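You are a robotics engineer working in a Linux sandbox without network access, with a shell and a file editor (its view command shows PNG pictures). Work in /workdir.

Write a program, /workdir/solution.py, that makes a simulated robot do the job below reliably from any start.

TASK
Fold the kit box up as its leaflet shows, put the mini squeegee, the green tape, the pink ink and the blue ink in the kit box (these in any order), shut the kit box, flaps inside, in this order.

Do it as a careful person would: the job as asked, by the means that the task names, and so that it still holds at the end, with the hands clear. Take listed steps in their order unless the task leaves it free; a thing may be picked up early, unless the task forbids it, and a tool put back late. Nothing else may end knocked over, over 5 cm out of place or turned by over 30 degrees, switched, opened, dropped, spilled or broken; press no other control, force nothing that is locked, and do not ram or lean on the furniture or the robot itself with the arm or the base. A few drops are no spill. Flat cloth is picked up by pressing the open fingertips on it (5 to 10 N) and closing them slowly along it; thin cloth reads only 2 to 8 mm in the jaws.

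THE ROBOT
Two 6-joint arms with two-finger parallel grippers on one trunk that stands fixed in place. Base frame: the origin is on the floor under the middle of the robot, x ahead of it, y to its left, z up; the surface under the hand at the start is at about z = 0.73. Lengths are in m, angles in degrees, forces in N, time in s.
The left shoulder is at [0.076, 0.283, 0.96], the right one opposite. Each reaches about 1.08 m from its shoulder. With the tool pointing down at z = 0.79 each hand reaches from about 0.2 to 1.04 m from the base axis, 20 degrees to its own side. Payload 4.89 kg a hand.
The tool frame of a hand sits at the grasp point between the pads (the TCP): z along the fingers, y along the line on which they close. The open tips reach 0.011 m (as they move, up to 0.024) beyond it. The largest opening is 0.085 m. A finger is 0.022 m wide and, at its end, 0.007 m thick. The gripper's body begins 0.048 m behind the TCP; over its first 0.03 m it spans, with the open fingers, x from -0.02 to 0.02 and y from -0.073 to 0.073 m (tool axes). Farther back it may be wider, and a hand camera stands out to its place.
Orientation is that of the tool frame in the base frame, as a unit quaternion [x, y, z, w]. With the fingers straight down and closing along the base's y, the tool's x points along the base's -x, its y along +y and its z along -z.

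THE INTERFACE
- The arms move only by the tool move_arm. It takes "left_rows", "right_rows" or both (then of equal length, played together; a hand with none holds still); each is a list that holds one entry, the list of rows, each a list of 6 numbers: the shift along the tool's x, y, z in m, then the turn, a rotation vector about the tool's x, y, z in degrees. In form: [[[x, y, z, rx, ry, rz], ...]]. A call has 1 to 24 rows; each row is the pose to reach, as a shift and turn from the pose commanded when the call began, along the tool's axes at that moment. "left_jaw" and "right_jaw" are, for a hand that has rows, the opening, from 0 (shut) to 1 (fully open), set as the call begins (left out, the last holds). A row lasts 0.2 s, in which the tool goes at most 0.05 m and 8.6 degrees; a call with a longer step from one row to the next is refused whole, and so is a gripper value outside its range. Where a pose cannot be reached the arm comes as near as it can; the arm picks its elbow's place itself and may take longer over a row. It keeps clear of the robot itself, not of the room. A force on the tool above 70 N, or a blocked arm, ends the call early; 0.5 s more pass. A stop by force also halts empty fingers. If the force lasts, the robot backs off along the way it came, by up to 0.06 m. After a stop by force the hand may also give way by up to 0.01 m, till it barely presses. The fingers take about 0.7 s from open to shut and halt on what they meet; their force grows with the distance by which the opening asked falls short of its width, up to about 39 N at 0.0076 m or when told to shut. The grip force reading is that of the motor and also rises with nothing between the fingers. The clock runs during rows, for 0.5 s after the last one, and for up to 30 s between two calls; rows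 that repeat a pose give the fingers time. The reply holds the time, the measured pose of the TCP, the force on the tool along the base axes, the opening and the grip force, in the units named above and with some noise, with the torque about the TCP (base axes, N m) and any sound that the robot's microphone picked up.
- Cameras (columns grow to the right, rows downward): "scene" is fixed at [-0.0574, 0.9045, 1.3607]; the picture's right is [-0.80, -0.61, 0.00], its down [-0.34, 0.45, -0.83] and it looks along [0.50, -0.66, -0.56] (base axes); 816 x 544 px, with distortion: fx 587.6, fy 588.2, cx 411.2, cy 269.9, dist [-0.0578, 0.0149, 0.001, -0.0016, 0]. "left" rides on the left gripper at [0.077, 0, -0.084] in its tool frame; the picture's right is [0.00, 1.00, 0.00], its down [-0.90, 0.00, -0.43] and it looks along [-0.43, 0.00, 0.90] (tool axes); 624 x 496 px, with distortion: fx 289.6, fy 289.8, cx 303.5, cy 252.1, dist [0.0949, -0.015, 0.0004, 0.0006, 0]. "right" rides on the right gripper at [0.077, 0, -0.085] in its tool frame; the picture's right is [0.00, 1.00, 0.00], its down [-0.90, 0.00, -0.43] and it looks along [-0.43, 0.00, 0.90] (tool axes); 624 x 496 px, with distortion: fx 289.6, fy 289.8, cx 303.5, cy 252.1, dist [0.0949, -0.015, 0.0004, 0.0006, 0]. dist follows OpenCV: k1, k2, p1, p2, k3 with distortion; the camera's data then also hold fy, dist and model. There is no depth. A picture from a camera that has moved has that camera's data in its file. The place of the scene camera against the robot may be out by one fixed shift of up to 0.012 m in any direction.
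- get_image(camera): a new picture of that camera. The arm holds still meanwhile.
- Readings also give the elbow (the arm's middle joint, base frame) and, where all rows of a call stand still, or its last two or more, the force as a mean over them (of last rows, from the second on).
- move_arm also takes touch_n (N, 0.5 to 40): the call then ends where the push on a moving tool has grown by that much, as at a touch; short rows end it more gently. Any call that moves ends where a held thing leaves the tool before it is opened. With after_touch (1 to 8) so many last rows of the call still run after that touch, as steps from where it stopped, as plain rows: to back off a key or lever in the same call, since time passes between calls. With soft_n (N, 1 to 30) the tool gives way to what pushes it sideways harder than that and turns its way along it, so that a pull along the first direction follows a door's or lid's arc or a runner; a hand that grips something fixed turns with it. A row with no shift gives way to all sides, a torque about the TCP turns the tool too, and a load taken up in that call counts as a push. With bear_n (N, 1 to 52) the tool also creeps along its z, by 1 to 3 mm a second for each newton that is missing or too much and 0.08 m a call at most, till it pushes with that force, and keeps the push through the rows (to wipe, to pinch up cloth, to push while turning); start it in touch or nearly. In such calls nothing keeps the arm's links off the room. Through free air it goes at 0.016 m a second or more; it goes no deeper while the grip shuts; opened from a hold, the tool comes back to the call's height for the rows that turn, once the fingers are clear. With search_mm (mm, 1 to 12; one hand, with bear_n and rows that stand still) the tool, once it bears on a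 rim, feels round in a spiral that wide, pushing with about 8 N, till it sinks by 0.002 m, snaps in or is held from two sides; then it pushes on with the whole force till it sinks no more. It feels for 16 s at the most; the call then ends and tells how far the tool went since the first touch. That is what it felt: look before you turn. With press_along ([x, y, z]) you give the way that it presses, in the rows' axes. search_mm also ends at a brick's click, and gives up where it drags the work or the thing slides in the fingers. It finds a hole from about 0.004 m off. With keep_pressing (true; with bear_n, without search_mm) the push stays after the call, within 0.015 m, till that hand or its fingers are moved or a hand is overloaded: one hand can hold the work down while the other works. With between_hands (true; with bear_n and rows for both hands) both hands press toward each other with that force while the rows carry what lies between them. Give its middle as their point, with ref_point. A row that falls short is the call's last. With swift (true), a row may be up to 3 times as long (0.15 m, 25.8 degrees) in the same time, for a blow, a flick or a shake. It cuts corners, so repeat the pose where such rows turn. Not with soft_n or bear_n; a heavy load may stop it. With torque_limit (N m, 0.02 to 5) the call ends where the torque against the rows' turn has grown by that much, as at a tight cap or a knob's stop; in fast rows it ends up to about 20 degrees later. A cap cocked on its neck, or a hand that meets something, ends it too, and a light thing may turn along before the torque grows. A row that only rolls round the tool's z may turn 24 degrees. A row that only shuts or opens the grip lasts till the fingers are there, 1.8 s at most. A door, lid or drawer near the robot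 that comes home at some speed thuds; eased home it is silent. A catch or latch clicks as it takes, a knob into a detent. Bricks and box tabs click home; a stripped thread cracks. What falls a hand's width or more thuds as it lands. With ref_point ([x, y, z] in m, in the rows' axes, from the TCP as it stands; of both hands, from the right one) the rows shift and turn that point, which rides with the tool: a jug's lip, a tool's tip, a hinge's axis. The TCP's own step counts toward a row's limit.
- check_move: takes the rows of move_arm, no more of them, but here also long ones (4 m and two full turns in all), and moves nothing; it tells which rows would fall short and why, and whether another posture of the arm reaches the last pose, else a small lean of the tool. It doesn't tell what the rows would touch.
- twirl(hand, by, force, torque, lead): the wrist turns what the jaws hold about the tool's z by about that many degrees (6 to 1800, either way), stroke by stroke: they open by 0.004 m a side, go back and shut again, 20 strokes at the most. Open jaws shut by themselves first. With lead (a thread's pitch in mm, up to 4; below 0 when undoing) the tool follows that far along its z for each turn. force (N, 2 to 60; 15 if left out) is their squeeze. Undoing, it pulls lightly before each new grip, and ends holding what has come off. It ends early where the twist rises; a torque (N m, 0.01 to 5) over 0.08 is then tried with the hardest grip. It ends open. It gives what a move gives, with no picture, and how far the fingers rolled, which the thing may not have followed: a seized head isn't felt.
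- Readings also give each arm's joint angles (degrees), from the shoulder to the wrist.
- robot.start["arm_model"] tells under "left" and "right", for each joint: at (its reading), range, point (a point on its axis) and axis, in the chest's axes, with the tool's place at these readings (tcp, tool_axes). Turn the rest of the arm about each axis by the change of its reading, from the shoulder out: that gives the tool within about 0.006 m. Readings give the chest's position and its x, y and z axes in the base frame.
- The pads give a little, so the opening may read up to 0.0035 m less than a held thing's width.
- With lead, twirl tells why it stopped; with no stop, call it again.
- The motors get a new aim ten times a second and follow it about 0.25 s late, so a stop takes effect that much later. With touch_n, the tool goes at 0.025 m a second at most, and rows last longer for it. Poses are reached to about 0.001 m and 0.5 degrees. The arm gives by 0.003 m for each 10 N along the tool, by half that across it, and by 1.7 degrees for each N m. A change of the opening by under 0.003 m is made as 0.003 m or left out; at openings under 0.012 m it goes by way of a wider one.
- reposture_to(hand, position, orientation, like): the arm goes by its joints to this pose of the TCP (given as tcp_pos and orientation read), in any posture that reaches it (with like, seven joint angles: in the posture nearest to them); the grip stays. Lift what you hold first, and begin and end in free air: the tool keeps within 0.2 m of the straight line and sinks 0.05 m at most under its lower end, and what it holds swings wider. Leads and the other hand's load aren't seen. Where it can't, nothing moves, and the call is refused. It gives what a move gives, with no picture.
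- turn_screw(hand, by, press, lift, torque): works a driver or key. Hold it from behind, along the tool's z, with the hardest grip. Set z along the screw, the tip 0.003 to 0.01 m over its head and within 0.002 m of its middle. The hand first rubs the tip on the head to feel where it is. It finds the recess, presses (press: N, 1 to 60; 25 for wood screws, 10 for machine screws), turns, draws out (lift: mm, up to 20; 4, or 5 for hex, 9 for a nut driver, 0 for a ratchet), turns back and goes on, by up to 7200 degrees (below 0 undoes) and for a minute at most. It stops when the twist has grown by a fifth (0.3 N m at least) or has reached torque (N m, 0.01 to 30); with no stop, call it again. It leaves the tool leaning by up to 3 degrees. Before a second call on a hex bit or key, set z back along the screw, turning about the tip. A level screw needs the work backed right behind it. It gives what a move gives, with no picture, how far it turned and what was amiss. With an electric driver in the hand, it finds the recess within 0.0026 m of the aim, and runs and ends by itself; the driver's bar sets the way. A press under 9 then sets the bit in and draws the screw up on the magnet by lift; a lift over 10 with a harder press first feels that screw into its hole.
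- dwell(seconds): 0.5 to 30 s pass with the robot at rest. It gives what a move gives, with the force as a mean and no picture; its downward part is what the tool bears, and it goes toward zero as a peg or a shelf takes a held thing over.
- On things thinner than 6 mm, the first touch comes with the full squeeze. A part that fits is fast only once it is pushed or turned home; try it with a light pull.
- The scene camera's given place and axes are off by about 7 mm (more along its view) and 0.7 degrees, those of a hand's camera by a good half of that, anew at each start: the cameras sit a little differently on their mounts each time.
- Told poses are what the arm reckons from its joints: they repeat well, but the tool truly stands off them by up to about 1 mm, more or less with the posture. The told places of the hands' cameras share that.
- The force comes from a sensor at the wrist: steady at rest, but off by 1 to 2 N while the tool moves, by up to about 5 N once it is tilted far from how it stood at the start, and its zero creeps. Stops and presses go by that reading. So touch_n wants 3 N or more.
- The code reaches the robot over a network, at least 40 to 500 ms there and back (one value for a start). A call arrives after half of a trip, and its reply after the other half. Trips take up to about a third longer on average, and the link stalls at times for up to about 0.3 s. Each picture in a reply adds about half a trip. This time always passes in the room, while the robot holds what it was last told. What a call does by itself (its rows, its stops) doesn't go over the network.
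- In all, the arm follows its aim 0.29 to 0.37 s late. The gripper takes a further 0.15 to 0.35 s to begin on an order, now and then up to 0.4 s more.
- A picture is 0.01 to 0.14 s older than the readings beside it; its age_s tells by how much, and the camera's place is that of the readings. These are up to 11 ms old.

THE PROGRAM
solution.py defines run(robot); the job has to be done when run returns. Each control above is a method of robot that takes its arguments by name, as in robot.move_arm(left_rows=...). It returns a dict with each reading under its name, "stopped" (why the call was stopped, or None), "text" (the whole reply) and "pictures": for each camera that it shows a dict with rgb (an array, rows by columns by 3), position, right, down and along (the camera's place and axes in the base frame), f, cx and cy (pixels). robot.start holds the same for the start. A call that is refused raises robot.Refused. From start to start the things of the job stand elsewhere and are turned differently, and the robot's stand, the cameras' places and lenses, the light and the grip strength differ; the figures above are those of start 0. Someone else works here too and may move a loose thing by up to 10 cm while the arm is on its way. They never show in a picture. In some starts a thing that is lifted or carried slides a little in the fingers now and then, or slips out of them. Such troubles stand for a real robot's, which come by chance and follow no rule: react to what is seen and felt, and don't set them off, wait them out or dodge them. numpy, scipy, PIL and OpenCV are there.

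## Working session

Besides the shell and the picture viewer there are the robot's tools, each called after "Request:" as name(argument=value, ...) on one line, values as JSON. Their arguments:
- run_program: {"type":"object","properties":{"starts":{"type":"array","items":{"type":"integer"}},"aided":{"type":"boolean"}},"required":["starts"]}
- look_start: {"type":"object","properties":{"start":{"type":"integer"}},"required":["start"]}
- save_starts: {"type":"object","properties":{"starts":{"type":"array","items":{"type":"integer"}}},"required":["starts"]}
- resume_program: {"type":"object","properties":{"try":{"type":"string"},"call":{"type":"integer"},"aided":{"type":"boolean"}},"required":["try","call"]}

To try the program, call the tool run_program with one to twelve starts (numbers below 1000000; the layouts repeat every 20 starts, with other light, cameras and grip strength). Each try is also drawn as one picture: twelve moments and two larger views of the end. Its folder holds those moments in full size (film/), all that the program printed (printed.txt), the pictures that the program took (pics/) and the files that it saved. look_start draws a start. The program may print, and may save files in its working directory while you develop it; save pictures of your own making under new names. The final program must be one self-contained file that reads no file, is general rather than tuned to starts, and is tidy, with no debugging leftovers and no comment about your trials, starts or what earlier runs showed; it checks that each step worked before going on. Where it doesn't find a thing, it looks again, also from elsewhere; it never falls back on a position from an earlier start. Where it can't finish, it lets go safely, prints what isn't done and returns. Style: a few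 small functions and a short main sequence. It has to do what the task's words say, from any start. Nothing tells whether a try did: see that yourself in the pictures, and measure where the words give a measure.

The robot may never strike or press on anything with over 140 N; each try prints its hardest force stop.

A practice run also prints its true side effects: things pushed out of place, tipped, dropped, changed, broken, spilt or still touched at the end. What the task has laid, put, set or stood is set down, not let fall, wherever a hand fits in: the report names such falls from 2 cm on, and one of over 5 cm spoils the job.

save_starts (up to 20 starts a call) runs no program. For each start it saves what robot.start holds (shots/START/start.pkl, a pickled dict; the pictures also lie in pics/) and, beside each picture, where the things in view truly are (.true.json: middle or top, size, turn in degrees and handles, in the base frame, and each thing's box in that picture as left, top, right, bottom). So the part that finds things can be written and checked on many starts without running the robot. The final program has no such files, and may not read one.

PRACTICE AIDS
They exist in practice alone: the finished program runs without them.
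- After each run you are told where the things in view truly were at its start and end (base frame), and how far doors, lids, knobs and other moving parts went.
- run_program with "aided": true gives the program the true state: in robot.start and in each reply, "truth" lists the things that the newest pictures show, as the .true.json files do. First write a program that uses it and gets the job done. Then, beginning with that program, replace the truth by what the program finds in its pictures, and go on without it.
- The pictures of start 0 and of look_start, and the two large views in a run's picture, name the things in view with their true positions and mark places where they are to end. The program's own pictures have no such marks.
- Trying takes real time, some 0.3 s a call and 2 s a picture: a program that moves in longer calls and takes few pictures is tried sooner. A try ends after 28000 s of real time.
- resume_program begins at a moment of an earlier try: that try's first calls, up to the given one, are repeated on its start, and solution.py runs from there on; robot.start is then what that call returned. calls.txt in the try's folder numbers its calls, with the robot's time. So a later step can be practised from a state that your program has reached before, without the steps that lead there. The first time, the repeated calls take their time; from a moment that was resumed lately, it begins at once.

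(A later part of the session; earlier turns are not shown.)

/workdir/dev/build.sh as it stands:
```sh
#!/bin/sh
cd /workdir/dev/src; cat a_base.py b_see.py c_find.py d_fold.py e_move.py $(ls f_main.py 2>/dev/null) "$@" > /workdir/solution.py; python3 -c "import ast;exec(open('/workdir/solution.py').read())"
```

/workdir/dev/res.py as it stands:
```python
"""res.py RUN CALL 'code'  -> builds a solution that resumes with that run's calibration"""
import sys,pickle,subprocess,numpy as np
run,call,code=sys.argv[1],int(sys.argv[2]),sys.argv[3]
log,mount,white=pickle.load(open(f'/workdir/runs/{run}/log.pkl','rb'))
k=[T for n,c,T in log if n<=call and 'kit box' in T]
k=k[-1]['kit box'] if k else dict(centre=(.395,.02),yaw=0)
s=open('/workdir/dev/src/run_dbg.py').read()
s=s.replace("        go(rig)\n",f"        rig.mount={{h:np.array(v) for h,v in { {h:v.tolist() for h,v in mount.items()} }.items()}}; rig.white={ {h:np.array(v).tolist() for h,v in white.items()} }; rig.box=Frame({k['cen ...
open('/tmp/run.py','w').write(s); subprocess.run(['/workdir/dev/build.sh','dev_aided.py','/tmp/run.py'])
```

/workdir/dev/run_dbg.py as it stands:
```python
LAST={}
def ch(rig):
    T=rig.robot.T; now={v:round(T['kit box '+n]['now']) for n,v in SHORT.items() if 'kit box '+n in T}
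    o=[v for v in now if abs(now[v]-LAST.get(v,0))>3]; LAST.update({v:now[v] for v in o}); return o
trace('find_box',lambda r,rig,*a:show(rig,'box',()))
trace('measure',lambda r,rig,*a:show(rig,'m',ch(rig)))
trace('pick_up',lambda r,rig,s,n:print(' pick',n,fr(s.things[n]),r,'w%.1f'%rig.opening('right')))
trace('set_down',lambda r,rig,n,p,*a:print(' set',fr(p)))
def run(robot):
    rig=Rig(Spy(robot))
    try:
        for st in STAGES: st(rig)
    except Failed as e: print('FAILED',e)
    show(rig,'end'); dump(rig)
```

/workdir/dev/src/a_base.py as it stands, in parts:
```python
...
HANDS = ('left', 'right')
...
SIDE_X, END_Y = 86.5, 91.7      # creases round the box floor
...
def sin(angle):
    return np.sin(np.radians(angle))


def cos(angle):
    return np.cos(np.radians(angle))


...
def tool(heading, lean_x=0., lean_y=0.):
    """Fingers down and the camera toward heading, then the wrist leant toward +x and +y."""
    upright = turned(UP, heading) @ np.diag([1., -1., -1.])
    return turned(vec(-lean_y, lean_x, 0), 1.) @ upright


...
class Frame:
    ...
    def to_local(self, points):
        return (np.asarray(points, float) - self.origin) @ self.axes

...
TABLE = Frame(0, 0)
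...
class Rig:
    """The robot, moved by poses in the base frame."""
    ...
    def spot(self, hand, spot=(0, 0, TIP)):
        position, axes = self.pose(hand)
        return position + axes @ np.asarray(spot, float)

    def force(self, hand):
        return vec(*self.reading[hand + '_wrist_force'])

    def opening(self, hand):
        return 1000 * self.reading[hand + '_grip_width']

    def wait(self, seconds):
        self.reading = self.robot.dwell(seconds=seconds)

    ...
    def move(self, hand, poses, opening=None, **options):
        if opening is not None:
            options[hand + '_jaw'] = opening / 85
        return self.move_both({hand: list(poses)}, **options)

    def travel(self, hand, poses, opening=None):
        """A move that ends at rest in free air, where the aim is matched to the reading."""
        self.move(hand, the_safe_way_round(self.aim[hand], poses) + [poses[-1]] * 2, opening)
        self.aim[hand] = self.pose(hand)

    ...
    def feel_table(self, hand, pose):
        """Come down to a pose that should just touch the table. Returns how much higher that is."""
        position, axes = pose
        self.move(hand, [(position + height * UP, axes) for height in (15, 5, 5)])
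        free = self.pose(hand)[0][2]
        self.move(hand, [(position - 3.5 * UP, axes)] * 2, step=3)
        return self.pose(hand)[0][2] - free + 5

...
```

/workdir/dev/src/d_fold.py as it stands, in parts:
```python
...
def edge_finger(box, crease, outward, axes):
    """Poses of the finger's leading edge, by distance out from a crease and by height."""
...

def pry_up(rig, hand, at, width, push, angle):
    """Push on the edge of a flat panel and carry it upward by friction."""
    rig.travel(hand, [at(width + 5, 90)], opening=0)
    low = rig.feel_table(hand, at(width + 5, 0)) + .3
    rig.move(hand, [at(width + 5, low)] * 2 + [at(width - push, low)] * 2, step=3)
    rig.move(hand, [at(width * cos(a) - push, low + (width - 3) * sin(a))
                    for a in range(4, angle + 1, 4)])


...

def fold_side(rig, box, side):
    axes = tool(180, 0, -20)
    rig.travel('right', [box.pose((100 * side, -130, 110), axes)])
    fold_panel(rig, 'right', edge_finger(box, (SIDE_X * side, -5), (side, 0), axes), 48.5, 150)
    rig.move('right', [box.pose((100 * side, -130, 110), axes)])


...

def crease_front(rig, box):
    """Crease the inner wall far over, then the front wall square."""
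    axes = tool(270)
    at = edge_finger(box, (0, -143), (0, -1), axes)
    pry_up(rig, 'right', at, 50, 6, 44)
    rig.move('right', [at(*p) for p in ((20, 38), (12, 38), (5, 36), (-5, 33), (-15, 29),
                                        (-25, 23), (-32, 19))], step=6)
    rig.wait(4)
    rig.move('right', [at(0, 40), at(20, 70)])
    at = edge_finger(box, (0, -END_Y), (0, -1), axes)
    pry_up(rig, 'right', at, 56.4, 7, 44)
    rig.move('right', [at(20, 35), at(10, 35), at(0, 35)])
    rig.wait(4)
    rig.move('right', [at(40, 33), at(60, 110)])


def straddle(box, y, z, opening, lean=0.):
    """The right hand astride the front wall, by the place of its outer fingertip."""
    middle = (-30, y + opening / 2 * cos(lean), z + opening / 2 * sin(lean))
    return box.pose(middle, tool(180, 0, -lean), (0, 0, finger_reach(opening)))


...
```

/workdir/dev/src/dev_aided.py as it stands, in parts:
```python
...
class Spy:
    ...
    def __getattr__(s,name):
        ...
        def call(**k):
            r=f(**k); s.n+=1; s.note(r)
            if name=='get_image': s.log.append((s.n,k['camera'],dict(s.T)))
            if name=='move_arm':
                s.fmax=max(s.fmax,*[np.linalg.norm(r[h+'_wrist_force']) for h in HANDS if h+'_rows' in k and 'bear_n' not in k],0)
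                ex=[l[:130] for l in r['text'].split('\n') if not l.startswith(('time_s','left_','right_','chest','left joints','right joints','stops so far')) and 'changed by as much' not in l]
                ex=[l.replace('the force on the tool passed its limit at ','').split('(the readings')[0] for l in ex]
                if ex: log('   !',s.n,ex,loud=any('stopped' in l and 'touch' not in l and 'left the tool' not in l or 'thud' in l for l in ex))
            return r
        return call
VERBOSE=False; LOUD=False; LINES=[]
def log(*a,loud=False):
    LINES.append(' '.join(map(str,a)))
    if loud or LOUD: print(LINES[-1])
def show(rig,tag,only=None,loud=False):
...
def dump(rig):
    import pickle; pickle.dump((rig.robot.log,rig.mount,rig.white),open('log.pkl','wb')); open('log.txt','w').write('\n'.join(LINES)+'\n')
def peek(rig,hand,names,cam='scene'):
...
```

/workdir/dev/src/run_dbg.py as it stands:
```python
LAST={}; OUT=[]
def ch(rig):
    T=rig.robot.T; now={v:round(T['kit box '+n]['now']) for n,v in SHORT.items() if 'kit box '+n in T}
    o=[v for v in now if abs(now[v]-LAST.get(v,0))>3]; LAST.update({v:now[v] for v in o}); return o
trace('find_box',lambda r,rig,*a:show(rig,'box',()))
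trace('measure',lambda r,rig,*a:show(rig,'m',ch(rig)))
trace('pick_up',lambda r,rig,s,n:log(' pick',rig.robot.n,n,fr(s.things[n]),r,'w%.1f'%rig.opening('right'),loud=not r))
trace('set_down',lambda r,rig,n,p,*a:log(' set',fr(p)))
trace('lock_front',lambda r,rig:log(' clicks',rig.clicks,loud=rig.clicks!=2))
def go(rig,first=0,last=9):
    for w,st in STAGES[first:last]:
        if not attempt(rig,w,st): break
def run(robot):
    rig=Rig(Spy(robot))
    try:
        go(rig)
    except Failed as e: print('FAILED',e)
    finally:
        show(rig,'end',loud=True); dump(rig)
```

Request:
run_program(starts=[21,24,30,31,33], aided=true)

```text
start 21: the program ran to its end; ended at 736 s after 368 calls; force stops 0; side effects: none; picture: runs/063_start21/film.png
truly, at the start (base frame, m): kit box middle [0.319, 0.099, 0.731], turned -1.0 degrees; mini squeegee middle [0.568, -0.101, 0.739], turned 3.0 degrees; kit box inside top [0.319, 0.101, 0.733], turned -1.0 degrees; green tape middle [0.467, -0.246, 0.739], turned -12.0 degrees; pink ink middle [0.384, -0.263, 0.744], turned -50.0 degrees; blue ink middle [0.348, -0.146, 0.744], turned -158.0 degrees; box leaflet middle [0.683, 0.251, 0.863], turned -87.0 degrees; type leaflet middle [0.714, -0.61, 0.863], turned -90.0 degrees; letter i block middle [0.505, -0.35, 0.742], turned -110.0 degrees; kit box right back ear middle [0.431, 0.213, 0.731], turned to 0.0 degrees (shut 90.0, open 0.0); kit box right lid wing middle [0.423, 0.327, 0.731], turned to 0.0 degrees (shut 90.0, open 0.0); kit box right side middle [0.43, 0.097, 0.731], turned to 0.0 degrees (shut 90.0, open 0.0); letter p block middle [0.395, -0.355, 0.742], turned -78.0 degrees
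truly, at the end (base frame, m): kit box middle [0.398, 0.027, 0.731], turned 0.0 degrees; mini squeegee middle [0.421, 0.001, 0.742], turned 89.0 degrees; kit box inside top [0.398, 0.029, 0.733], turned 0.0 degrees; blue ink middle [0.357, 0.001, 0.747], turned -129.0 degrees; kit box lid middle [0.398, 0.034, 0.777], turned to 94.3 degrees (shut 90.0, open 0.0); kit box wall top middle [0.397, -0.062, 0.78], turned to 85.7 degrees (shut 90.0, open 0.0); kit box left lid wing middle [0.317, 0.032, 0.758], turned to 93.2 degrees (shut 90.0, open 0.0); kit box back wall middle [0.398, 0.12, 0.756], turned to 87.5 degrees (shut 90.0, open 0.0); kit box left side middle [0.312, 0.027, 0.756], turned to 91.0 degrees (shut 90.0, open 0.0); kit box right lid wing middle [0.48, 0.031, 0.758], turned to 90.2 degrees (shut 90.0, open 0.0); kit box left back ear middle [0.339, 0.116, 0.755], turned to 89.5 degrees (shut 90.0, open 0.0); kit box right side middle [0.484, 0.026, 0.756], turned to 91.3 degrees (shut 90.0, open 0.0); kit box right back ear middle [0.457, 0.115, 0.755], turned to 90.0 degrees (shut 90.0, open 0.0); kit box inner wall middle [0.397, -0.058, 0.756], turned to 94.0 degrees (shut 90.0, open 0.0); kit box lid flap middle [0.397, -0.053, 0.754], turned to 84.8 degrees (shut 90.0, open 0.0); kit box front wall middle [0.397, -0.065, 0.756], turned to 89.4 degrees (shut 90.0, open 0.0)
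truly, parts that move: kit box right back ear turns from 90 (shut) to 0 (open) degrees: 0 at the start, -13.1 to 164.4 on the way, 90 at the end; kit box right lid wing turns from 90 (shut) to 0 (open) degrees: 0 at the start, 0 to 160.5 on the way, 90.2 at the end; kit box right side turns from 90 (shut) to 0 (open) degrees: 0 at the start, 0 to 140.8 on the way, 91.3 at the end; kit box lid flap turns from 90 (shut) to 0 (open) degrees: 0 at the start, 0 to 102.2 on the way, 84.8 at the end; kit box lid turns from 90 (shut) to 0 (open) degrees: 0 at the start, -1.5 to 94.4 on the way, 94.3 at the end; kit box back wall turns from 90 (shut) to 0 (open) degrees: -0 at the start, -1.8 to 87.5 on the way, 87.5 at the end; kit box left back ear turns from 90 (shut) to 0 (open) degrees: 0 at the start, -14.7 to 162.7 on the way, 89.5 at the end; kit box left lid wing turns from 90 (shut) to 0 (open) degrees: 0 at the start, 0 to 159.7 on the way, 93.2 at the end
#368 end F1 [398,26,-0.4] err(-0.2,-1.1) LS91 RS91 LFE90 RFE90 LBE90 RBE90 FW89 WT86 IW94 BW88 LID94 LW93 RW90 FL85

start 24: the program ran to its end; ended at 227 s after 118 calls; force stops 0; side effects: none; picture: runs/063_start24/film.png
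truly, at the start (base frame, m): kit box middle [0.348, 0.256, 0.731], turned -15.0 degrees; mini squeegee middle [0.532, -0.14, 0.739], turned 151.0 degrees; kit box inside top [0.348, 0.257, 0.733], turned -15.0 degrees; green tape middle [0.368, -0.152, 0.739], turned -158.0 degrees; pink ink middle [0.325, -0.046, 0.744], turned -28.0 degrees; blue ink middle [0.443, -0.026, 0.744], turned 99.0 degrees; box leaflet middle [0.673, 0.261, 0.863], turned -93.0 degrees; kit box right back ear middle [0.483, 0.339, 0.731], turned to 0.0 degrees (shut 90.0, open 0.0); kit box right lid wing middle [0.503, 0.452, 0.731], turned to 0.0 degrees (shut 90.0, open 0.0); kit box right side middle [0.455, 0.228, 0.731], turned to 0.0 degrees (shut 90.0, open 0.0); letter i block middle [0.505, -0.3, 0.742], turned -110.0 degrees; kit box back wall middle [0.377, 0.368, 0.731], turned to -0.0 degrees (shut 90.0, open 0.0); letter p block middle [0.395, -0.305, 0.742], turned -78.0 degrees; kit box lid middle [0.405, 0.474, 0.731], turned to 0.0 degrees (shut 90.0, open 0.0); kit box right front ear middle [0.425, 0.114, 0.731], turned to -0.0 degrees (shut 90.0, open 0.0); kit box lid flap middle [0.431, 0.577, 0.731], turned to 0.0 degrees (shut 90.0, open 0.0)
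truly, at the end (base frame, m): kit box middle [0.325, 0.181, 0.731], turned -12.0 degrees; kit box inside top [0.325, 0.183, 0.733], turned -12.0 degrees; green tape middle [0.368, -0.152, 0.739], turned -158.0 degrees; pink ink middle [0.287, -0.14, 0.744], turned -28.0 degrees; blue ink middle [0.444, -0.182, 0.744], turned 99.0 degrees; kit box left front ear middle [0.193, 0.088, 0.732], turned to 0.0 degrees (shut 90.0, open 0.0); kit box inner wall middle [0.291, 0.015, 0.732], turned to 0.0 degrees (shut 90.0, open 0.0); kit box wall top middle [0.296, 0.041, 0.732], turned to -0.0 degrees (shut 90.0, open 0.0); kit box front wall middle [0.302, 0.068, 0.732], turned to 0.0 degrees (shut 90.0, open 0.0); kit box left side middle [0.216, 0.203, 0.732], turned to 0.0 degrees (shut 90.0, open 0.0); kit box right front ear middle [0.41, 0.044, 0.732], turned to 0.0 degrees (shut 90.0, open 0.0); kit box right side middle [0.433, 0.159, 0.732], turned to 0.0 degrees (shut 90.0, open 0.0); kit box lid flap middle [0.391, 0.507, 0.732], turned to -0.1 degrees (shut 90.0, open 0.0); kit box left back ear middle [0.24, 0.316, 0.732], turned to 0.0 degrees (shut 90.0, open 0.0); kit box right lid wing middle [0.469, 0.386, 0.732], turned to 0.0 degrees (shut 90.0, open 0.0); kit box back wall middle [0.348, 0.295, 0.731], turned to 0.0 degrees (shut 90.0, open 0.0)
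truly, parts that move: kit box right back ear turns from 90 (shut) to 0 (open) degrees: 0 at the start, 0 to 0 on the way, 0 at the end; kit box right lid wing turns from 90 (shut) to 0 (open) degrees: 0 at the start, 0 to 0 on the way, 0 at the end; kit box right side turns from 90 (shut) to 0 (open) degrees: 0 at the start, 0 to 0 on the way, 0 at the end; kit box back wall turns from 90 (shut) to 0 (open) degrees: -0 at the start, -0 to -0 on the way, 0 at the end; kit box lid turns from 90 (shut) to 0 (open) degrees: 0 at the start, 0 to 0 on the way, 0 at the end; kit box right front ear turns from 90 (shut) to 0 (open) degrees: -0 at the start, -0 to -0 on the way, 0 at the end; kit box lid flap turns from 90 (shut) to 0 (open) degrees: 0 at the start, -0.1 to 0 on the way, -0.1 at the end; kit box left lid wing turns from 90 (shut) to 0 (open) degrees: 0 at the start, 0 to 0 on the way, 0 at the end
Could not fold the front: a hand cannot reach its place
Could not fold the front: a hand cannot reach its place
Could not fold the front: a hand cannot reach its place
#118 end F3 [325,182,-11.5] err(-0.5,0.6)

start 30: the program ran to its end; ended at 833 s after 428 calls; force stops 0; side effects: none; picture: runs/063_start30/film.png
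truly, at the start (base frame, m): kit box middle [0.38, 0.193, 0.731], turned -17.0 degrees; mini squeegee middle [0.472, -0.065, 0.739], turned 100.0 degrees; kit box inside top [0.38, 0.195, 0.733], turned -17.0 degrees; green tape middle [0.514, -0.236, 0.739], turned -103.0 degrees; pink ink middle [0.557, -0.144, 0.744], turned -56.0 degrees; blue ink middle [0.637, 0.009, 0.744], turned 163.0 degrees; box leaflet middle [0.768, 0.337, 0.863], turned -108.0 degrees; kit box right back ear middle [0.519, 0.272, 0.731], turned to 0.0 degrees (shut 90.0, open 0.0); kit box right side middle [0.486, 0.162, 0.731], turned to 0.0 degrees (shut 90.0, open 0.0); kit box right lid wing middle [0.542, 0.384, 0.731], turned to 0.0 degrees (shut 90.0, open 0.0); letter i block middle [0.555, -0.3, 0.742], turned -110.0 degrees; kit box back wall middle [0.413, 0.304, 0.731], turned to -0.0 degrees (shut 90.0, open 0.0); kit box right front ear middle [0.452, 0.049, 0.731], turned to -0.0 degrees (shut 90.0, open 0.0); kit box lid middle [0.444, 0.41, 0.731], turned to 0.0 degrees (shut 90.0, open 0.0); letter p block middle [0.445, -0.305, 0.742], turned -78.0 degrees; kit box front wall middle [0.347, 0.082, 0.731], turned to -0.0 degrees (shut 90.0, open 0.0)
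truly, at the end (base frame, m): kit box middle [0.398, 0.028, 0.731], turned 0.0 degrees; kit box inside top [0.398, 0.03, 0.733], turned 0.0 degrees; pink ink middle [0.439, 0.076, 0.747], turned 4.0 degrees; blue ink middle [0.358, 0.002, 0.747], turned -168.0 degrees; kit box lid middle [0.398, 0.036, 0.776], turned to 94.6 degrees (shut 90.0, open 0.0); kit box wall top middle [0.398, -0.06, 0.78], turned to 85.7 degrees (shut 90.0, open 0.0); kit box left lid wing middle [0.317, 0.033, 0.757], turned to 93.2 degrees (shut 90.0, open 0.0); kit box back wall middle [0.398, 0.121, 0.756], turned to 87.5 degrees (shut 90.0, open 0.0); kit box left side middle [0.312, 0.029, 0.756], turned to 91.2 degrees (shut 90.0, open 0.0); kit box right lid wing middle [0.48, 0.033, 0.757], turned to 90.2 degrees (shut 90.0, open 0.0); kit box left back ear middle [0.339, 0.117, 0.755], turned to 89.5 degrees (shut 90.0, open 0.0); kit box right side middle [0.484, 0.028, 0.756], turned to 90.3 degrees (shut 90.0, open 0.0); kit box right back ear middle [0.458, 0.117, 0.755], turned to 89.4 degrees (shut 90.0, open 0.0); kit box inner wall middle [0.398, -0.056, 0.756], turned to 93.9 degrees (shut 90.0, open 0.0); kit box lid flap middle [0.398, -0.052, 0.753], turned to 84.6 degrees (shut 90.0, open 0.0); kit box front wall middle [0.398, -0.063, 0.756], turned to 89.4 degrees (shut 90.0, open 0.0)
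truly, parts that move: kit box right back ear turns from 90 (shut) to 0 (open) degrees: 0 at the start, -14.5 to 162.8 on the way, 89.4 at the end; kit box right side turns from 90 (shut) to 0 (open) degrees: 0 at the start, 0 to 141.5 on the way, 90.3 at the end; kit box right lid wing turns from 90 (shut) to 0 (open) degrees: 0 at the start, 0 to 160 on the way, 90.2 at the end; kit box back wall turns from 90 (shut) to 0 (open) degrees: -0 at the start, -1.9 to 87.5 on the way, 87.5 at the end; kit box right front ear turns from 90 (shut) to 0 (open) degrees: -0 at the start, -14.5 to 157.8 on the way, 89.6 at the end; kit box lid turns from 90 (shut) to 0 (open) degrees: 0 at the start, -4.6 to 94.7 on the way, 94.6 at the end; kit box front wall turns from 90 (shut) to 0 (open) degrees: -0 at the start, -0.1 to 94.5 on the way, 89.4 at the end; kit box lid flap turns from 90 (shut) to 0 (open) degrees: 0 at the start, 0 to 106.8 on the way, 84.6 at the end
#428 end F1 [398,28,0.0] err(-0.0,0.3) LS91 RS90 LFE90 RFE90 LBE90 RBE89 FW89 WT86 IW94 BW88 LID95 LW93 RW90 FL85

start 31: the program ran to its end; ended at 441 s after 203 calls; force stops 1, the hardest at 70 N; side effects: none; picture: runs/063_start31/film.png
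truly, at the start (base frame, m): kit box middle [0.406, 0.263, 0.731], turned 4.0 degrees; mini squeegee middle [0.719, -0.035, 0.739], turned 51.0 degrees; kit box inside top [0.406, 0.264, 0.733], turned 4.0 degrees; green tape middle [0.631, -0.198, 0.739], turned -104.0 degrees; pink ink middle [0.58, 0.028, 0.744], turned 151.0 degrees; blue ink middle [0.483, -0.091, 0.744], turned 44.0 degrees; kit box right side middle [0.516, 0.27, 0.731], turned to 0.0 degrees (shut 90.0, open 0.0); letter i block middle [0.605, -0.3, 0.742], turned -110.0 degrees; kit box right back ear middle [0.509, 0.385, 0.731], turned to 0.0 degrees (shut 90.0, open 0.0); kit box right front ear middle [0.524, 0.153, 0.731], turned to -0.0 degrees (shut 90.0, open 0.0); box leaflet middle [0.764, 0.336, 0.863], turned -93.0 degrees; kit box back wall middle [0.399, 0.378, 0.731], turned to -0.0 degrees (shut 90.0, open 0.0); letter p block middle [0.495, -0.305, 0.742], turned -78.0 degrees; kit box front wall middle [0.413, 0.147, 0.731], turned to -0.0 degrees (shut 90.0, open 0.0); kit box wall top middle [0.415, 0.12, 0.731], turned to -0.0 degrees (shut 90.0, open 0.0); kit box right lid wing middle [0.492, 0.498, 0.731], turned to 0.0 degrees (shut 90.0, open 0.0)
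truly, at the end (base frame, m): kit box middle [0.394, 0.161, 0.731], turned 2.0 degrees; mini squeegee middle [0.719, -0.035, 0.739], turned 51.0 degrees; kit box inside top [0.394, 0.162, 0.733], turned 2.0 degrees; green tape middle [0.631, -0.198, 0.739], turned -104.0 degrees; pink ink middle [0.599, 0.035, 0.744], turned 152.0 degrees; blue ink middle [0.425, -0.162, 0.744], turned 50.0 degrees; kit box lid flap middle [0.385, 0.493, 0.732], turned to -0.0 degrees (shut 90.0, open 0.0); kit box right lid wing middle [0.489, 0.393, 0.732], turned to 0.1 degrees (shut 90.0, open 0.0); kit box lid middle [0.388, 0.387, 0.732], turned to 0.0 degrees (shut 90.0, open 0.0); kit box right back ear middle [0.483, 0.278, 0.755], turned to -0.8 degrees (shut 90.0, open 0.0); kit box right side middle [0.486, 0.163, 0.755], turned to 76.3 degrees (shut 90.0, open 0.0); kit box inner wall middle [0.397, 0.034, 0.781], turned to 85.0 degrees (shut 90.0, open 0.0); box leaflet middle [0.764, 0.336, 0.863], turned -93.0 degrees; kit box left side middle [0.302, 0.158, 0.755], turned to 77.0 degrees (shut 90.0, open 0.0); kit box right front ear middle [0.46, 0.075, 0.762], turned to 91.9 degrees (shut 90.0, open 0.0); kit box left back ear middle [0.299, 0.274, 0.755], turned to -0.7 degrees (shut 90.0, open 0.0)
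truly, parts that move: kit box right side turns from 90 (shut) to 0 (open) degrees: 0 at the start, 0 to 140.2 on the way, 76.3 at the end; kit box right back ear turns from 90 (shut) to 0 (open) degrees: 0 at the start, -11.8 to 0.1 on the way, -0.8 at the end; kit box right front ear turns from 90 (shut) to 0 (open) degrees: -0 at the start, -11.8 to 158.4 on the way, 91.9 at the end; kit box back wall turns from 90 (shut) to 0 (open) degrees: -0 at the start, -0 to 0.2 on the way, 0 at the end; kit box front wall turns from 90 (shut) to 0 (open) degrees: -0 at the start, -0.1 to 66 on the way, 31.1 at the end; kit box wall top turns from 90 (shut) to 0 (open) degrees: -0 at the start, -0 to 15 on the way, 2.1 at the end; kit box right lid wing turns from 90 (shut) to 0 (open) degrees: 0 at the start, 0 to 0.1 on the way, 0.1 at the end; kit box lid turns from 90 (shut) to 0 (open) degrees: 0 at the start, 0 to 0 on the way, 0 at the end
 pick 29 blue ink (484,-93,45) False w66.4
   ! 141 ['stopped in row 3 (right hand): 70 N ']
Could not fold the front: a hand was stopped: stopped in row 3 (right hand): the force on the tool passed its limit at 70 N (the readings are from after the stop); the commanded pose is now the measured one
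Could not fold the front: the kit box is not to be seen
Could not fold the front: the kit box is not to be seen
#203 end F12 [397,177,1.5] err(2.9,15.5) LS77 RS76 LFE91 RFE92 FW31 WT2 IW85

start 33: the program ran to its end; ended at 880 s after 431 calls; force stops 0; side effects: none; picture: runs/063_start33/film.png
truly, at the start (base frame, m): kit box middle [0.484, 0.168, 0.731], turned -21.0 degrees; mini squeegee middle [0.635, -0.025, 0.739], turned -119.0 degrees; kit box inside top [0.485, 0.169, 0.733], turned -21.0 degrees; green tape middle [0.619, -0.141, 0.739], turned 136.0 degrees; pink ink middle [0.472, -0.114, 0.744], turned -140.0 degrees; blue ink middle [0.359, -0.112, 0.744], turned -71.0 degrees; kit box back wall middle [0.527, 0.276, 0.731], turned to -0.0 degrees (shut 90.0, open 0.0); kit box right back ear middle [0.629, 0.235, 0.731], turned to 0.0 degrees (shut 90.0, open 0.0); kit box lid middle [0.567, 0.378, 0.731], turned to 0.0 degrees (shut 90.0, open 0.0); kit box left back ear middle [0.424, 0.315, 0.731], turned to 0.0 degrees (shut 90.0, open 0.0); kit box right side middle [0.588, 0.127, 0.731], turned to 0.0 degrees (shut 90.0, open 0.0); kit box right lid wing middle [0.662, 0.345, 0.731], turned to 0.0 degrees (shut 90.0, open 0.0); letter p block middle [0.495, -0.355, 0.742], turned -78.0 degrees; kit box left side middle [0.381, 0.208, 0.731], turned to 0.0 degrees (shut 90.0, open 0.0); kit box left lid wing middle [0.474, 0.418, 0.731], turned to 0.0 degrees (shut 90.0, open 0.0); letter i block middle [0.605, -0.35, 0.742], turned -110.0 degrees
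truly, at the end (base frame, m): kit box middle [0.399, 0.027, 0.731], turned 0.0 degrees; mini squeegee middle [0.424, 0.002, 0.742], turned -90.0 degrees; kit box inside top [0.399, 0.029, 0.733], turned 0.0 degrees; green tape middle [0.375, 0.073, 0.742], turned 165.0 degrees; pink ink middle [0.439, 0.074, 0.747], turned -111.0 degrees; blue ink middle [0.36, 0.002, 0.747], turned -41.0 degrees; kit box lid middle [0.399, 0.034, 0.776], turned to 94.6 degrees (shut 90.0, open 0.0); kit box wall top middle [0.398, -0.061, 0.78], turned to 86.3 degrees (shut 90.0, open 0.0); kit box left lid wing middle [0.318, 0.032, 0.757], turned to 93.5 degrees (shut 90.0, open 0.0); kit box back wall middle [0.399, 0.12, 0.756], turned to 87.5 degrees (shut 90.0, open 0.0); kit box left side middle [0.313, 0.028, 0.756], turned to 90.9 degrees (shut 90.0, open 0.0); kit box left back ear middle [0.34, 0.116, 0.755], turned to 89.5 degrees (shut 90.0, open 0.0); kit box right lid wing middle [0.481, 0.032, 0.757], turned to 90.1 degrees (shut 90.0, open 0.0); kit box right back ear middle [0.459, 0.116, 0.756], turned to 89.4 degrees (shut 90.0, open 0.0); kit box right side middle [0.485, 0.027, 0.756], turned to 89.8 degrees (shut 90.0, open 0.0); kit box inner wall middle [0.398, -0.058, 0.756], turned to 93.6 degrees (shut 90.0, open 0.0)
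truly, parts that move: kit box back wall turns from 90 (shut) to 0 (open) degrees: -0 at the start, -2.1 to 87.5 on the way, 87.5 at the end; kit box right back ear turns from 90 (shut) to 0 (open) degrees: 0 at the start, -14.2 to 162.6 on the way, 89.4 at the end; kit box lid turns from 90 (shut) to 0 (open) degrees: 0 at the start, -1.5 to 94.6 on the way, 94.6 at the end; kit box left back ear turns from 90 (shut) to 0 (open) degrees: 0 at the start, -13.5 to 160.8 on the way, 89.5 at the end; kit box right side turns from 90 (shut) to 0 (open) degrees: 0 at the start, 0 to 141.3 on the way, 89.8 at the end; kit box right lid wing turns from 90 (shut) to 0 (open) degrees: 0 at the start, 0 to 158.6 on the way, 90.1 at the end; kit box left side turns from 90 (shut) to 0 (open) degrees: 0 at the start, -0.1 to 141 on the way, 90.9 at the end; kit box left lid wing turns from 90 (shut) to 0 (open) degrees: 0 at the start, 0 to 159.9 on the way, 93.5 at the end
#431 end F1 [399,28,-0.2] err(0.1,1.3) LS91 RS90 LFE90 RFE90 LBE90 RBE89 FW90 WT86 IW94 BW88 LID95 LW94 RW90 FL84
```

```bash
cd /workdir/runs; cut -c1-130 063_start24/log.txt | tail -9; echo; cut -c1-130 063_start31/log.txt | tail -22; echo; grep -v 'left the tool' 063_start30/log.txt | cut -c1-100 | sed -n '5,40p' | awk '{printf "%s | ", $0}' | sed 's/err([^)]*)//g'; echo; grep box 063_start33/log.txt 063_start21/log.txt | cut -c1-70
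```

```text
 set (530,-160,270)
#68 box F2 [348,256,-14.6] err(-0.3,0.2) 
   ! 71 ["right hand out of reach, approached as far as the arm can: row 3 (row 3: the arm would meet the robot's body; short by 0
#82 box F1 [348,256,-14.6] err(-0.4,0.0) 
   ! 85 ["right hand out of reach, approached as far as the arm can: row 3 (row 3: the arm would meet the robot's body; short by 0
#96 box F2 [349,256,-14.4] err(-0.4,0.8) 
#112 box F12 [325,182,-11.5] err(-0.5,0.6) 
   ! 114 ["right hand out of reach, approached as far as the arm can: row 2 (row 2: the arm would meet the robot's body; short by 
#118 end F3 [325,182,-11.5] err(-0.5,0.6) 

#13 box F2 [407,262,3.5] err(1.4,-1.4) 
#20 box F1 [407,262,3.6] err(1.4,-1.4) 
 pick 29 blue ink (484,-93,45) False w66.4
#33 box F1 [408,262,3.6] err(1.5,-1.4) 
 pick 40 pink ink (582,25,0) True w50.0
 set (600,34,240)
#49 box F2 [407,262,3.6] err(1.3,-1.5) 
#65 box F10 [397,176,1.5] err(0.9,-1.1) 
#81 box F12 [393,160,1.0] err(1.2,-1.1) 
#87 m F2 [393,160,1.0] err(1.2,-1.2) 
#101 m F18 [393,160,1.0] err(0.8,-1.2) RS82
#115 m F17 [397,160,1.1] err(1.5,-1.2) LS82
#121 m F2 [397,160,1.1] err(0.5,-0.9) LS77 LFE91
#127 m F2 [397,160,1.0] err(0.7,-1.3) RS76 RFE92
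   ! 141 ['stopped in row 3 (right hand): 70 N ']
#156 box F17 [397,177,1.5] err(0.9,-1.5) 
#203 end F12 [397,177,1.5] err(2.9,15.5) LS77 RS76 LFE91 RFE92 FW31 WT2 IW85

#36 box F1 [379,194,-16.4]   | #52 box F12 [381,166,-3.0]   | #68 box F13 [383,162,-0.8]   | #74 m F2 [382,162,-0.8]   | #88 m F19 [382,162,-0.8]  RS82 | #102 m F31 [385,162,-0.9]   | #116 m F20 [388,162,-0.8]  LS82 LFE-4 LBE-4 | #122 m F1 [388,163,-0.8]  LS77 LFE91 | #128 m F2 [388,163,-0.9]  RS77 RFE91 | #146 m F50 [388,164,-1.0]  FW51 IW85 |    ! 175 ['heard: click, click'] |  clicks 2 | #188 m F60 [391,164,-1.2]  LS90 RS90 FW89 WT91 | #196 box F2 [391,162,-1.3]   | #208 box F1 [395,20,0.1]   | #214 m F3 [395,20,-0.0]  IW91 | #220 m F1 [396,20,0.0]  LBE94 | #226 m F1 [396,20,0.0]  RBE94 | #240 m F19 [395,20,-0.1]   | #254 m F19 [395,20,-0.2]  RW94 | #268 m F18 [398,20,-0.1]  LW94 | #273 m F2 [398,21,-0.0]   | #295 m F25 [398,20,-0.2]  FL55 | #311 m F4 [398,22,-0.1]  WT87 | #327 m F4 [398,25,-0.2]  RW90 | #339 m F3 [398,27,-0.0]   | #343 m F1 [398,27,0.0]   |  pick 351 green tape (515,-235,0) True w52.0 |  set (374,75,270) | #358 m F2 [398,27,-0.0]  BW38 |  pick 366 pink ink (558,-143,0) True w49.6 |  set (438,75,270) | #373 m F1 [398,27,-0.0]   |  pick 381 mini squeegee (467,-160,90) True w50.0 |  set (422,3,270) | #388 m F1 [398,27,-0.0]   | 
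063_start33/log.txt:#13 box F1 [484,170,-21.3] err(0.5,1.7) 
063_start33/log.txt:#20 box F1 [484,170,-21.3] err(0.5,1.9) 
063_start33/log.txt:#36 box F1 [484,170,-21.3] err(0.5,1.7) 
063_start33/log.txt:#52 box F1 [484,170,-21.4] err(0.5,1.8) 
063_start33/log.txt:#68 box F10 [433,163,1.1] err(-0.5,2.1) 
063_start33/log.txt:#84 box F12 [411,166,1.0] err(-0.6,2.2) 
063_start33/log.txt:#100 box F12 [395,164,1.8] err(-0.6,1.9) 
063_start33/log.txt:#229 box F2 [402,164,0.2] err(0.0,0.7) 
063_start33/log.txt:#241 box F1 [395,21,0.1] err(-0.3,1.1) 
063_start21/log.txt:#13 box F1 [319,98,-1.0] err(-0.1,-0.6) 
063_start21/log.txt:#20 box F2 [319,98,-0.9] err(-0.3,-0.6) 
063_start21/log.txt:#36 box F1 [319,99,-1.0] err(-0.2,-0.4) 
063_start21/log.txt:#52 box F13 [376,154,0.6] err(0.5,-0.5) 
063_start21/log.txt:#166 box F2 [382,152,0.2] err(0.0,-1.7) 
063_start21/log.txt:#178 box F2 [395,19,-0.1] err(0.2,-2.1) 
```

View /workdir/runs/063_start31/film.png

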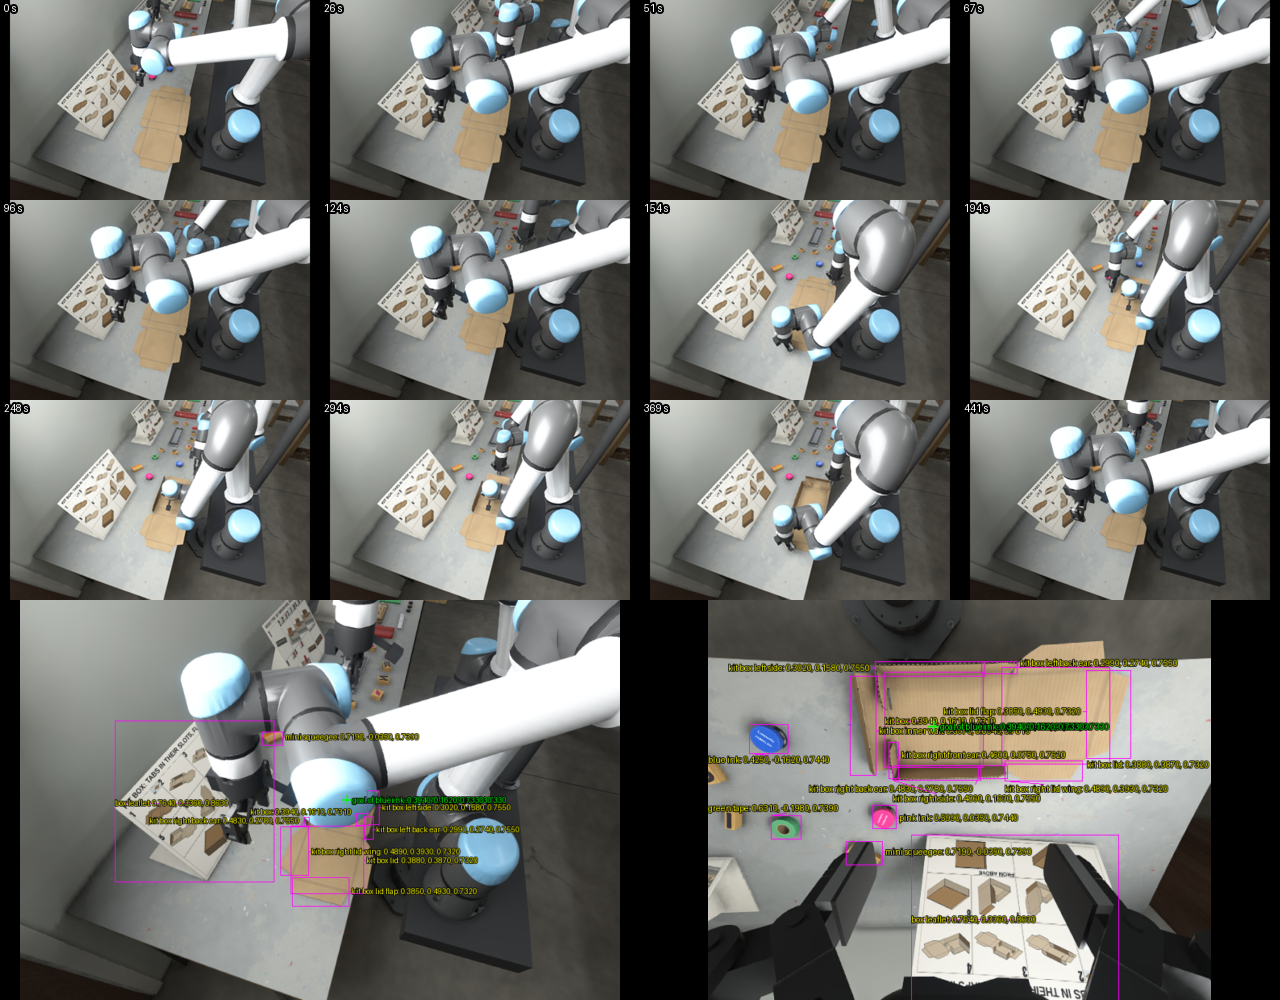

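```bash
cd /workdir/dev; sed -i 's/ex=\[l\[:130\] for l/ex=[l[:200] for l/' src/dev_aided.py; python3 res.py 063_start31 135 "
box=rig.box=Frame(397,160,1.0); axes=tool(270); at = edge_finger(box, (0, -END_Y), (0, -1), axes)
watch(rig,'right',['FW','WT','IW','LFE','RFE','LS','RS'],'left')
pry_up(rig, 'right', at, 56.4, 7, 44)
for p in (at(26,36),at(20, 35),at(15,35), at(10, 35),at(5,35), at(0, 35)): rig.move('right', [p],touch_n=30)
"
```

```text
(no output)
```

Request:
resume_program(try="063_start31", call=135, aided=true)

```text
start 31: the program ran to its end; ended at 327 s after 22 calls; force stops 0; side effects: kit is still touched; kit front is still touched; kit roll is still touched; picture: runs/064_start31/film.png
truly, at the start (base frame, m): kit box middle [0.406, 0.263, 0.731], turned 4.0 degrees; mini squeegee middle [0.719, -0.035, 0.739], turned 51.0 degrees; kit box inside top [0.406, 0.264, 0.733], turned 4.0 degrees; green tape middle [0.631, -0.198, 0.739], turned -104.0 degrees; pink ink middle [0.58, 0.028, 0.744], turned 151.0 degrees; blue ink middle [0.483, -0.091, 0.744], turned 44.0 degrees; kit box right side middle [0.516, 0.27, 0.731], turned to 0.0 degrees (shut 90.0, open 0.0); letter i block middle [0.605, -0.3, 0.742], turned -110.0 degrees; kit box right back ear middle [0.509, 0.385, 0.731], turned to 0.0 degrees (shut 90.0, open 0.0); kit box right front ear middle [0.524, 0.153, 0.731], turned to -0.0 degrees (shut 90.0, open 0.0); box leaflet middle [0.764, 0.336, 0.863], turned -93.0 degrees; kit box back wall middle [0.399, 0.378, 0.731], turned to -0.0 degrees (shut 90.0, open 0.0); letter p block middle [0.495, -0.305, 0.742], turned -78.0 degrees; kit box front wall middle [0.413, 0.147, 0.731], turned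 to -0.0 degrees (shut 90.0, open 0.0); kit box wall top middle [0.415, 0.12, 0.731], turned to -0.0 degrees (shut 90.0, open 0.0); kit box right lid wing middle [0.492, 0.498, 0.731], turned to 0.0 degrees (shut 90.0, open 0.0)
truly, at the end (base frame, m): kit box middle [0.396, 0.163, 0.731], turned 1.0 degrees; mini squeegee middle [0.719, -0.035, 0.739], turned 51.0 degrees; kit box inside top [0.396, 0.164, 0.733], turned 1.0 degrees; green tape middle [0.631, -0.198, 0.739], turned -104.0 degrees; pink ink middle [0.599, 0.035, 0.744], turned 152.0 degrees; kit box wall top middle [0.398, 0.07, 0.783], turned to 1.7 degrees (shut 90.0, open 0.0); kit box front wall middle [0.398, 0.071, 0.756], turned to 88.9 degrees (shut 90.0, open 0.0); kit box inner wall middle [0.397, 0.094, 0.789], turned to 82.7 degrees (shut 90.0, open 0.0); kit box left front ear middle [0.334, 0.074, 0.761], turned to 92.1 degrees (shut 90.0, open 0.0); kit box right front ear middle [0.461, 0.079, 0.762], turned to 95.8 degrees (shut 90.0, open 0.0); kit box right side middle [0.488, 0.164, 0.755], turned to 76.4 degrees (shut 90.0, open 0.0); kit box left side middle [0.304, 0.161, 0.755], turned to 77.0 degrees (shut 90.0, open 0.0); kit box back wall middle [0.393, 0.278, 0.731], turned to 0.2 degrees (shut 90.0, open 0.0); kit box right back ear middle [0.486, 0.28, 0.755], turned to -0.8 degrees (shut 90.0, open 0.0); kit box lid middle [0.391, 0.389, 0.732], turned to -0.2 degrees (shut 90.0, open 0.0); kit box right lid wing middle [0.492, 0.394, 0.732], turned to 0.1 degrees (shut 90.0, open 0.0)
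truly, parts that move: kit box right side turns from 90 (shut) to 0 (open) degrees: 0 at the start, 0 to 140.2 on the way, 76.4 at the end; kit box right back ear turns from 90 (shut) to 0 (open) degrees: 0 at the start, -11.8 to 0.1 on the way, -0.8 at the end; kit box right front ear turns from 90 (shut) to 0 (open) degrees: -0 at the start, -11.8 to 158.4 on the way, 95.8 at the end; kit box back wall turns from 90 (shut) to 0 (open) degrees: -0 at the start, -0 to 0.2 on the way, 0.2 at the end; kit box front wall turns from 90 (shut) to 0 (open) degrees: -0 at the start, -0.1 to 88.9 on the way, 88.9 at the end; kit box wall top turns from 90 (shut) to 0 (open) degrees: -0 at the start, -0 to 15 on the way, 1.7 at the end; kit box right lid wing turns from 90 (shut) to 0 (open) degrees: 0 at the start, 0 to 0.1 on the way, 0.1 at the end; kit box lid turns from 90 (shut) to 0 (open) degrees: 0 at the start, -0.2 to 0 on the way, -0.2 at the end
   [   0.3 -163.5   90.5] [-0.5 -0.1  0.4] LS77 RS76 LFE91 RFE92 FW-0 WT3 IW85 [396. 162.]
   [  -0.2 -164.3    5. ] [-0.6  0.   1.8] LS77 RS76 LFE91 RFE92 FW-0 WT3 IW85 [396. 162.]
   [  -0.5 -164.2   -0.2] [-3.2 -1.1  8.8] LS77 RS76 LFE91 RFE92 FW-0 WT3 IW85 [396. 162.]
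   [  -0.4 -157.5    0.2] [ -1.  -17.2   3.7] LS77 RS76 LFE91 RFE92 FW-0 WT2 IW93 [396. 162.]
   [  -0.2 -140.3   39.3] [ -2.3 -13.3   8.3] LS77 RS76 LFE91 RFE92 FW45 WT4 IW87 [396. 162.]
   [  -0.2 -135.    43.5] [ -4.8 -23.1  24.6] LS77 RS76 LFE91 RFE92 FW52 WT3 IW86 [396. 162.]
   [  -0.1 -128.2   48.1] [ -6.8 -23.6  35.9] LS77 RS76 LFE91 RFE92 FW61 WT2 IW86 [396. 162.]
   [   0.2 -121.1   51.4] [ -6.8 -19.9  42.7] LS77 RS76 LFE91 RFE92 FW69 WT2 IW86 [396. 162.]
   [   0.1 -112.9   53.6] [ -8.5 -13.8  47.3] LS77 RS76 LFE91 RFE92 FW78 WT2 IW86 [396. 163.]
   [  -0.6 -108.    34.9] [-0.5 -2.6  0.5] LS77 RS76 LFE91 RFE92 FW84 WT2 IW85 [396. 163.]
   [  -0.7 -103.3   35.2] [-0.7 -3.5  1.9] LS77 RS76 LFE92 RFE96 FW89 WT2 IW83 [396. 163.]
#157 end F50 [397,160,1.0] err(1.0,-3.0) LS77 RS76 LFE92 RFE96 FW89 WT2 IW83
```

```bash
cd /workdir/dev/src; python3 - <<'E'
def sub(f,a,b,n=1):
    s=open(f).read(); assert s.count(a)>=1,(f,a); open(f,'w').write(s.replace(a,b) if n==0 else s.replace(a,b,n))
sub('dev_aided.py',"            return r\n        return call","""            if name in('move_arm','dwell') and RIG:
                import sys; fr_=sys._getframe(1); nm=[]
                while fr_:
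                    if fr_.f_code.co_name not in('play','move_both','move','g','<lambda>','travel'): nm.append(f"{fr_.f_code.co_name}")
                    fr_=fr_.f_back
                rig=RIG[0]; old=rig.reading; rig.reading=r; b=rig.box or TABLE
                FULL.append(f"{s.n} {nm[0]} "+' '.join(f"{h[0].upper()}{'*'*(h+'_rows' in k)}{b.to_local(rig.spot(h))} F{rig.force(h).round().astype(int)} w{rig.opening(h):.0f}" for h in HANDS if h+'_rows' in k or np.linalg.norm(rig.force(h))>4).replace('[ ','[').replace('  ',' ').replace('  ',' ')+(' STOP '+r['stopped'][11:60] if r.get('stopped') else ''))
                rig.reading=old
            return r
        return call""")
sub('dev_aided.py',"LINES=[]\n","LINES=[]; FULL=[]; RIG=[]\n")
sub('dev_aided.py',"    if loud or LOUD","    FULL.append(LINES[-1])\n    if loud or LOUD")
sub('dev_aided.py',"open('log.txt','w')","open('full.txt','w').write('\\n'.join(FULL)+'\\n'); open('log.txt','w')")
sub('run_dbg.py',"rig=Rig(Spy(robot))","rig=Rig(Spy(robot)); RIG.append(rig)")
s=open('d_fold.py').read()
i=s.index('def pry_up'); j=s.index('def fold_side')
s=s[:i]+'''def pry_up(rig, hand, at, width, push):
    """Push on the edge of a flat panel and carry it upward by friction. Returns the table's level."""
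    rig.travel(hand, [at(width + 5, 90)], opening=0)
    low = rig.feel_table(hand, at(width + 5, 0)) + .3
    rig.move(hand, [at(width + 5, low)] * 2 + [at(width - push, low)] * 2, step=3)
    rig.move(hand, [at(width * cos(a) - push, low + (width - 3) * sin(a)) for a in range(4, 45, 4)])
    return low


def fold_panel(rig, hand, at, width, angle, push=9.):
    """Pry a flat panel up, take it lower down and hold it at an angle until the crease has set."""
    low = pry_up(rig, hand, at, width, push) + 1.5
    rig.move(hand, [at(width + 5, 30), at(width + 5, 8), at(width + 5, low)])
    reach = .79 * width
    rig.move(hand, [at((width - 5) * cos(a) - 2, max(low, width * sin(a) - 10)) for a in range(10, 61, 5)])
    arc = [at(reach * cos(a) + 1.5 * sin(a), 1.5 + reach * sin(a) - 1.5 * cos(a))
           for a in (40, 55, *range(70, angle, 10), angle)]
    rig.move(hand, arc[2:])
    rig.wait(5)
    rig.move(hand, arc[-2::-1] + [at(reach, 100)])


'''+s[j:]
i=s.index('def crease_front'); j=s.index('def straddle')
s=s[:i]+'''def crease_front(rig, box):
    """Crease the inner wall far over, then the front wall square."""
    at = edge_finger(box, (0, -143), (0, -1), tool(270))
    pry_up(rig, 'right', at, 50, 6)
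    rig.move('right', [at(*p) for p in ((20, 38), (12, 38), (5, 36), (-5, 33), (-15, 29),
                                        (-25, 23), (-32, 19))], step=6)
    rig.wait(4)
    rig.move('right', [at(0, 40), at(20, 70)])
    fold_panel(rig, 'right', edge_finger(box, (0, -END_Y), (0, -1), tool(270)), 56.4, 92, push=7)


'''+s[j:]
open('d_fold.py','w').write(s)
E
cd ..; python3 res.py 063_start31 127 "
box=rig.box=Frame(397,160.5,1.0)
crease_front(rig,box); peek(rig,'right',['FW','WT','IW','LFE','RFE','LS','RS'],'left')
lock_front(rig);peek(rig,'right',['FW','WT','IW','LFE','RFE','LS','RS'],'left')
"; grep -h 'out of reach' ../runs/063_start24/calls.txt | head -3
```

```text
(no output)
```

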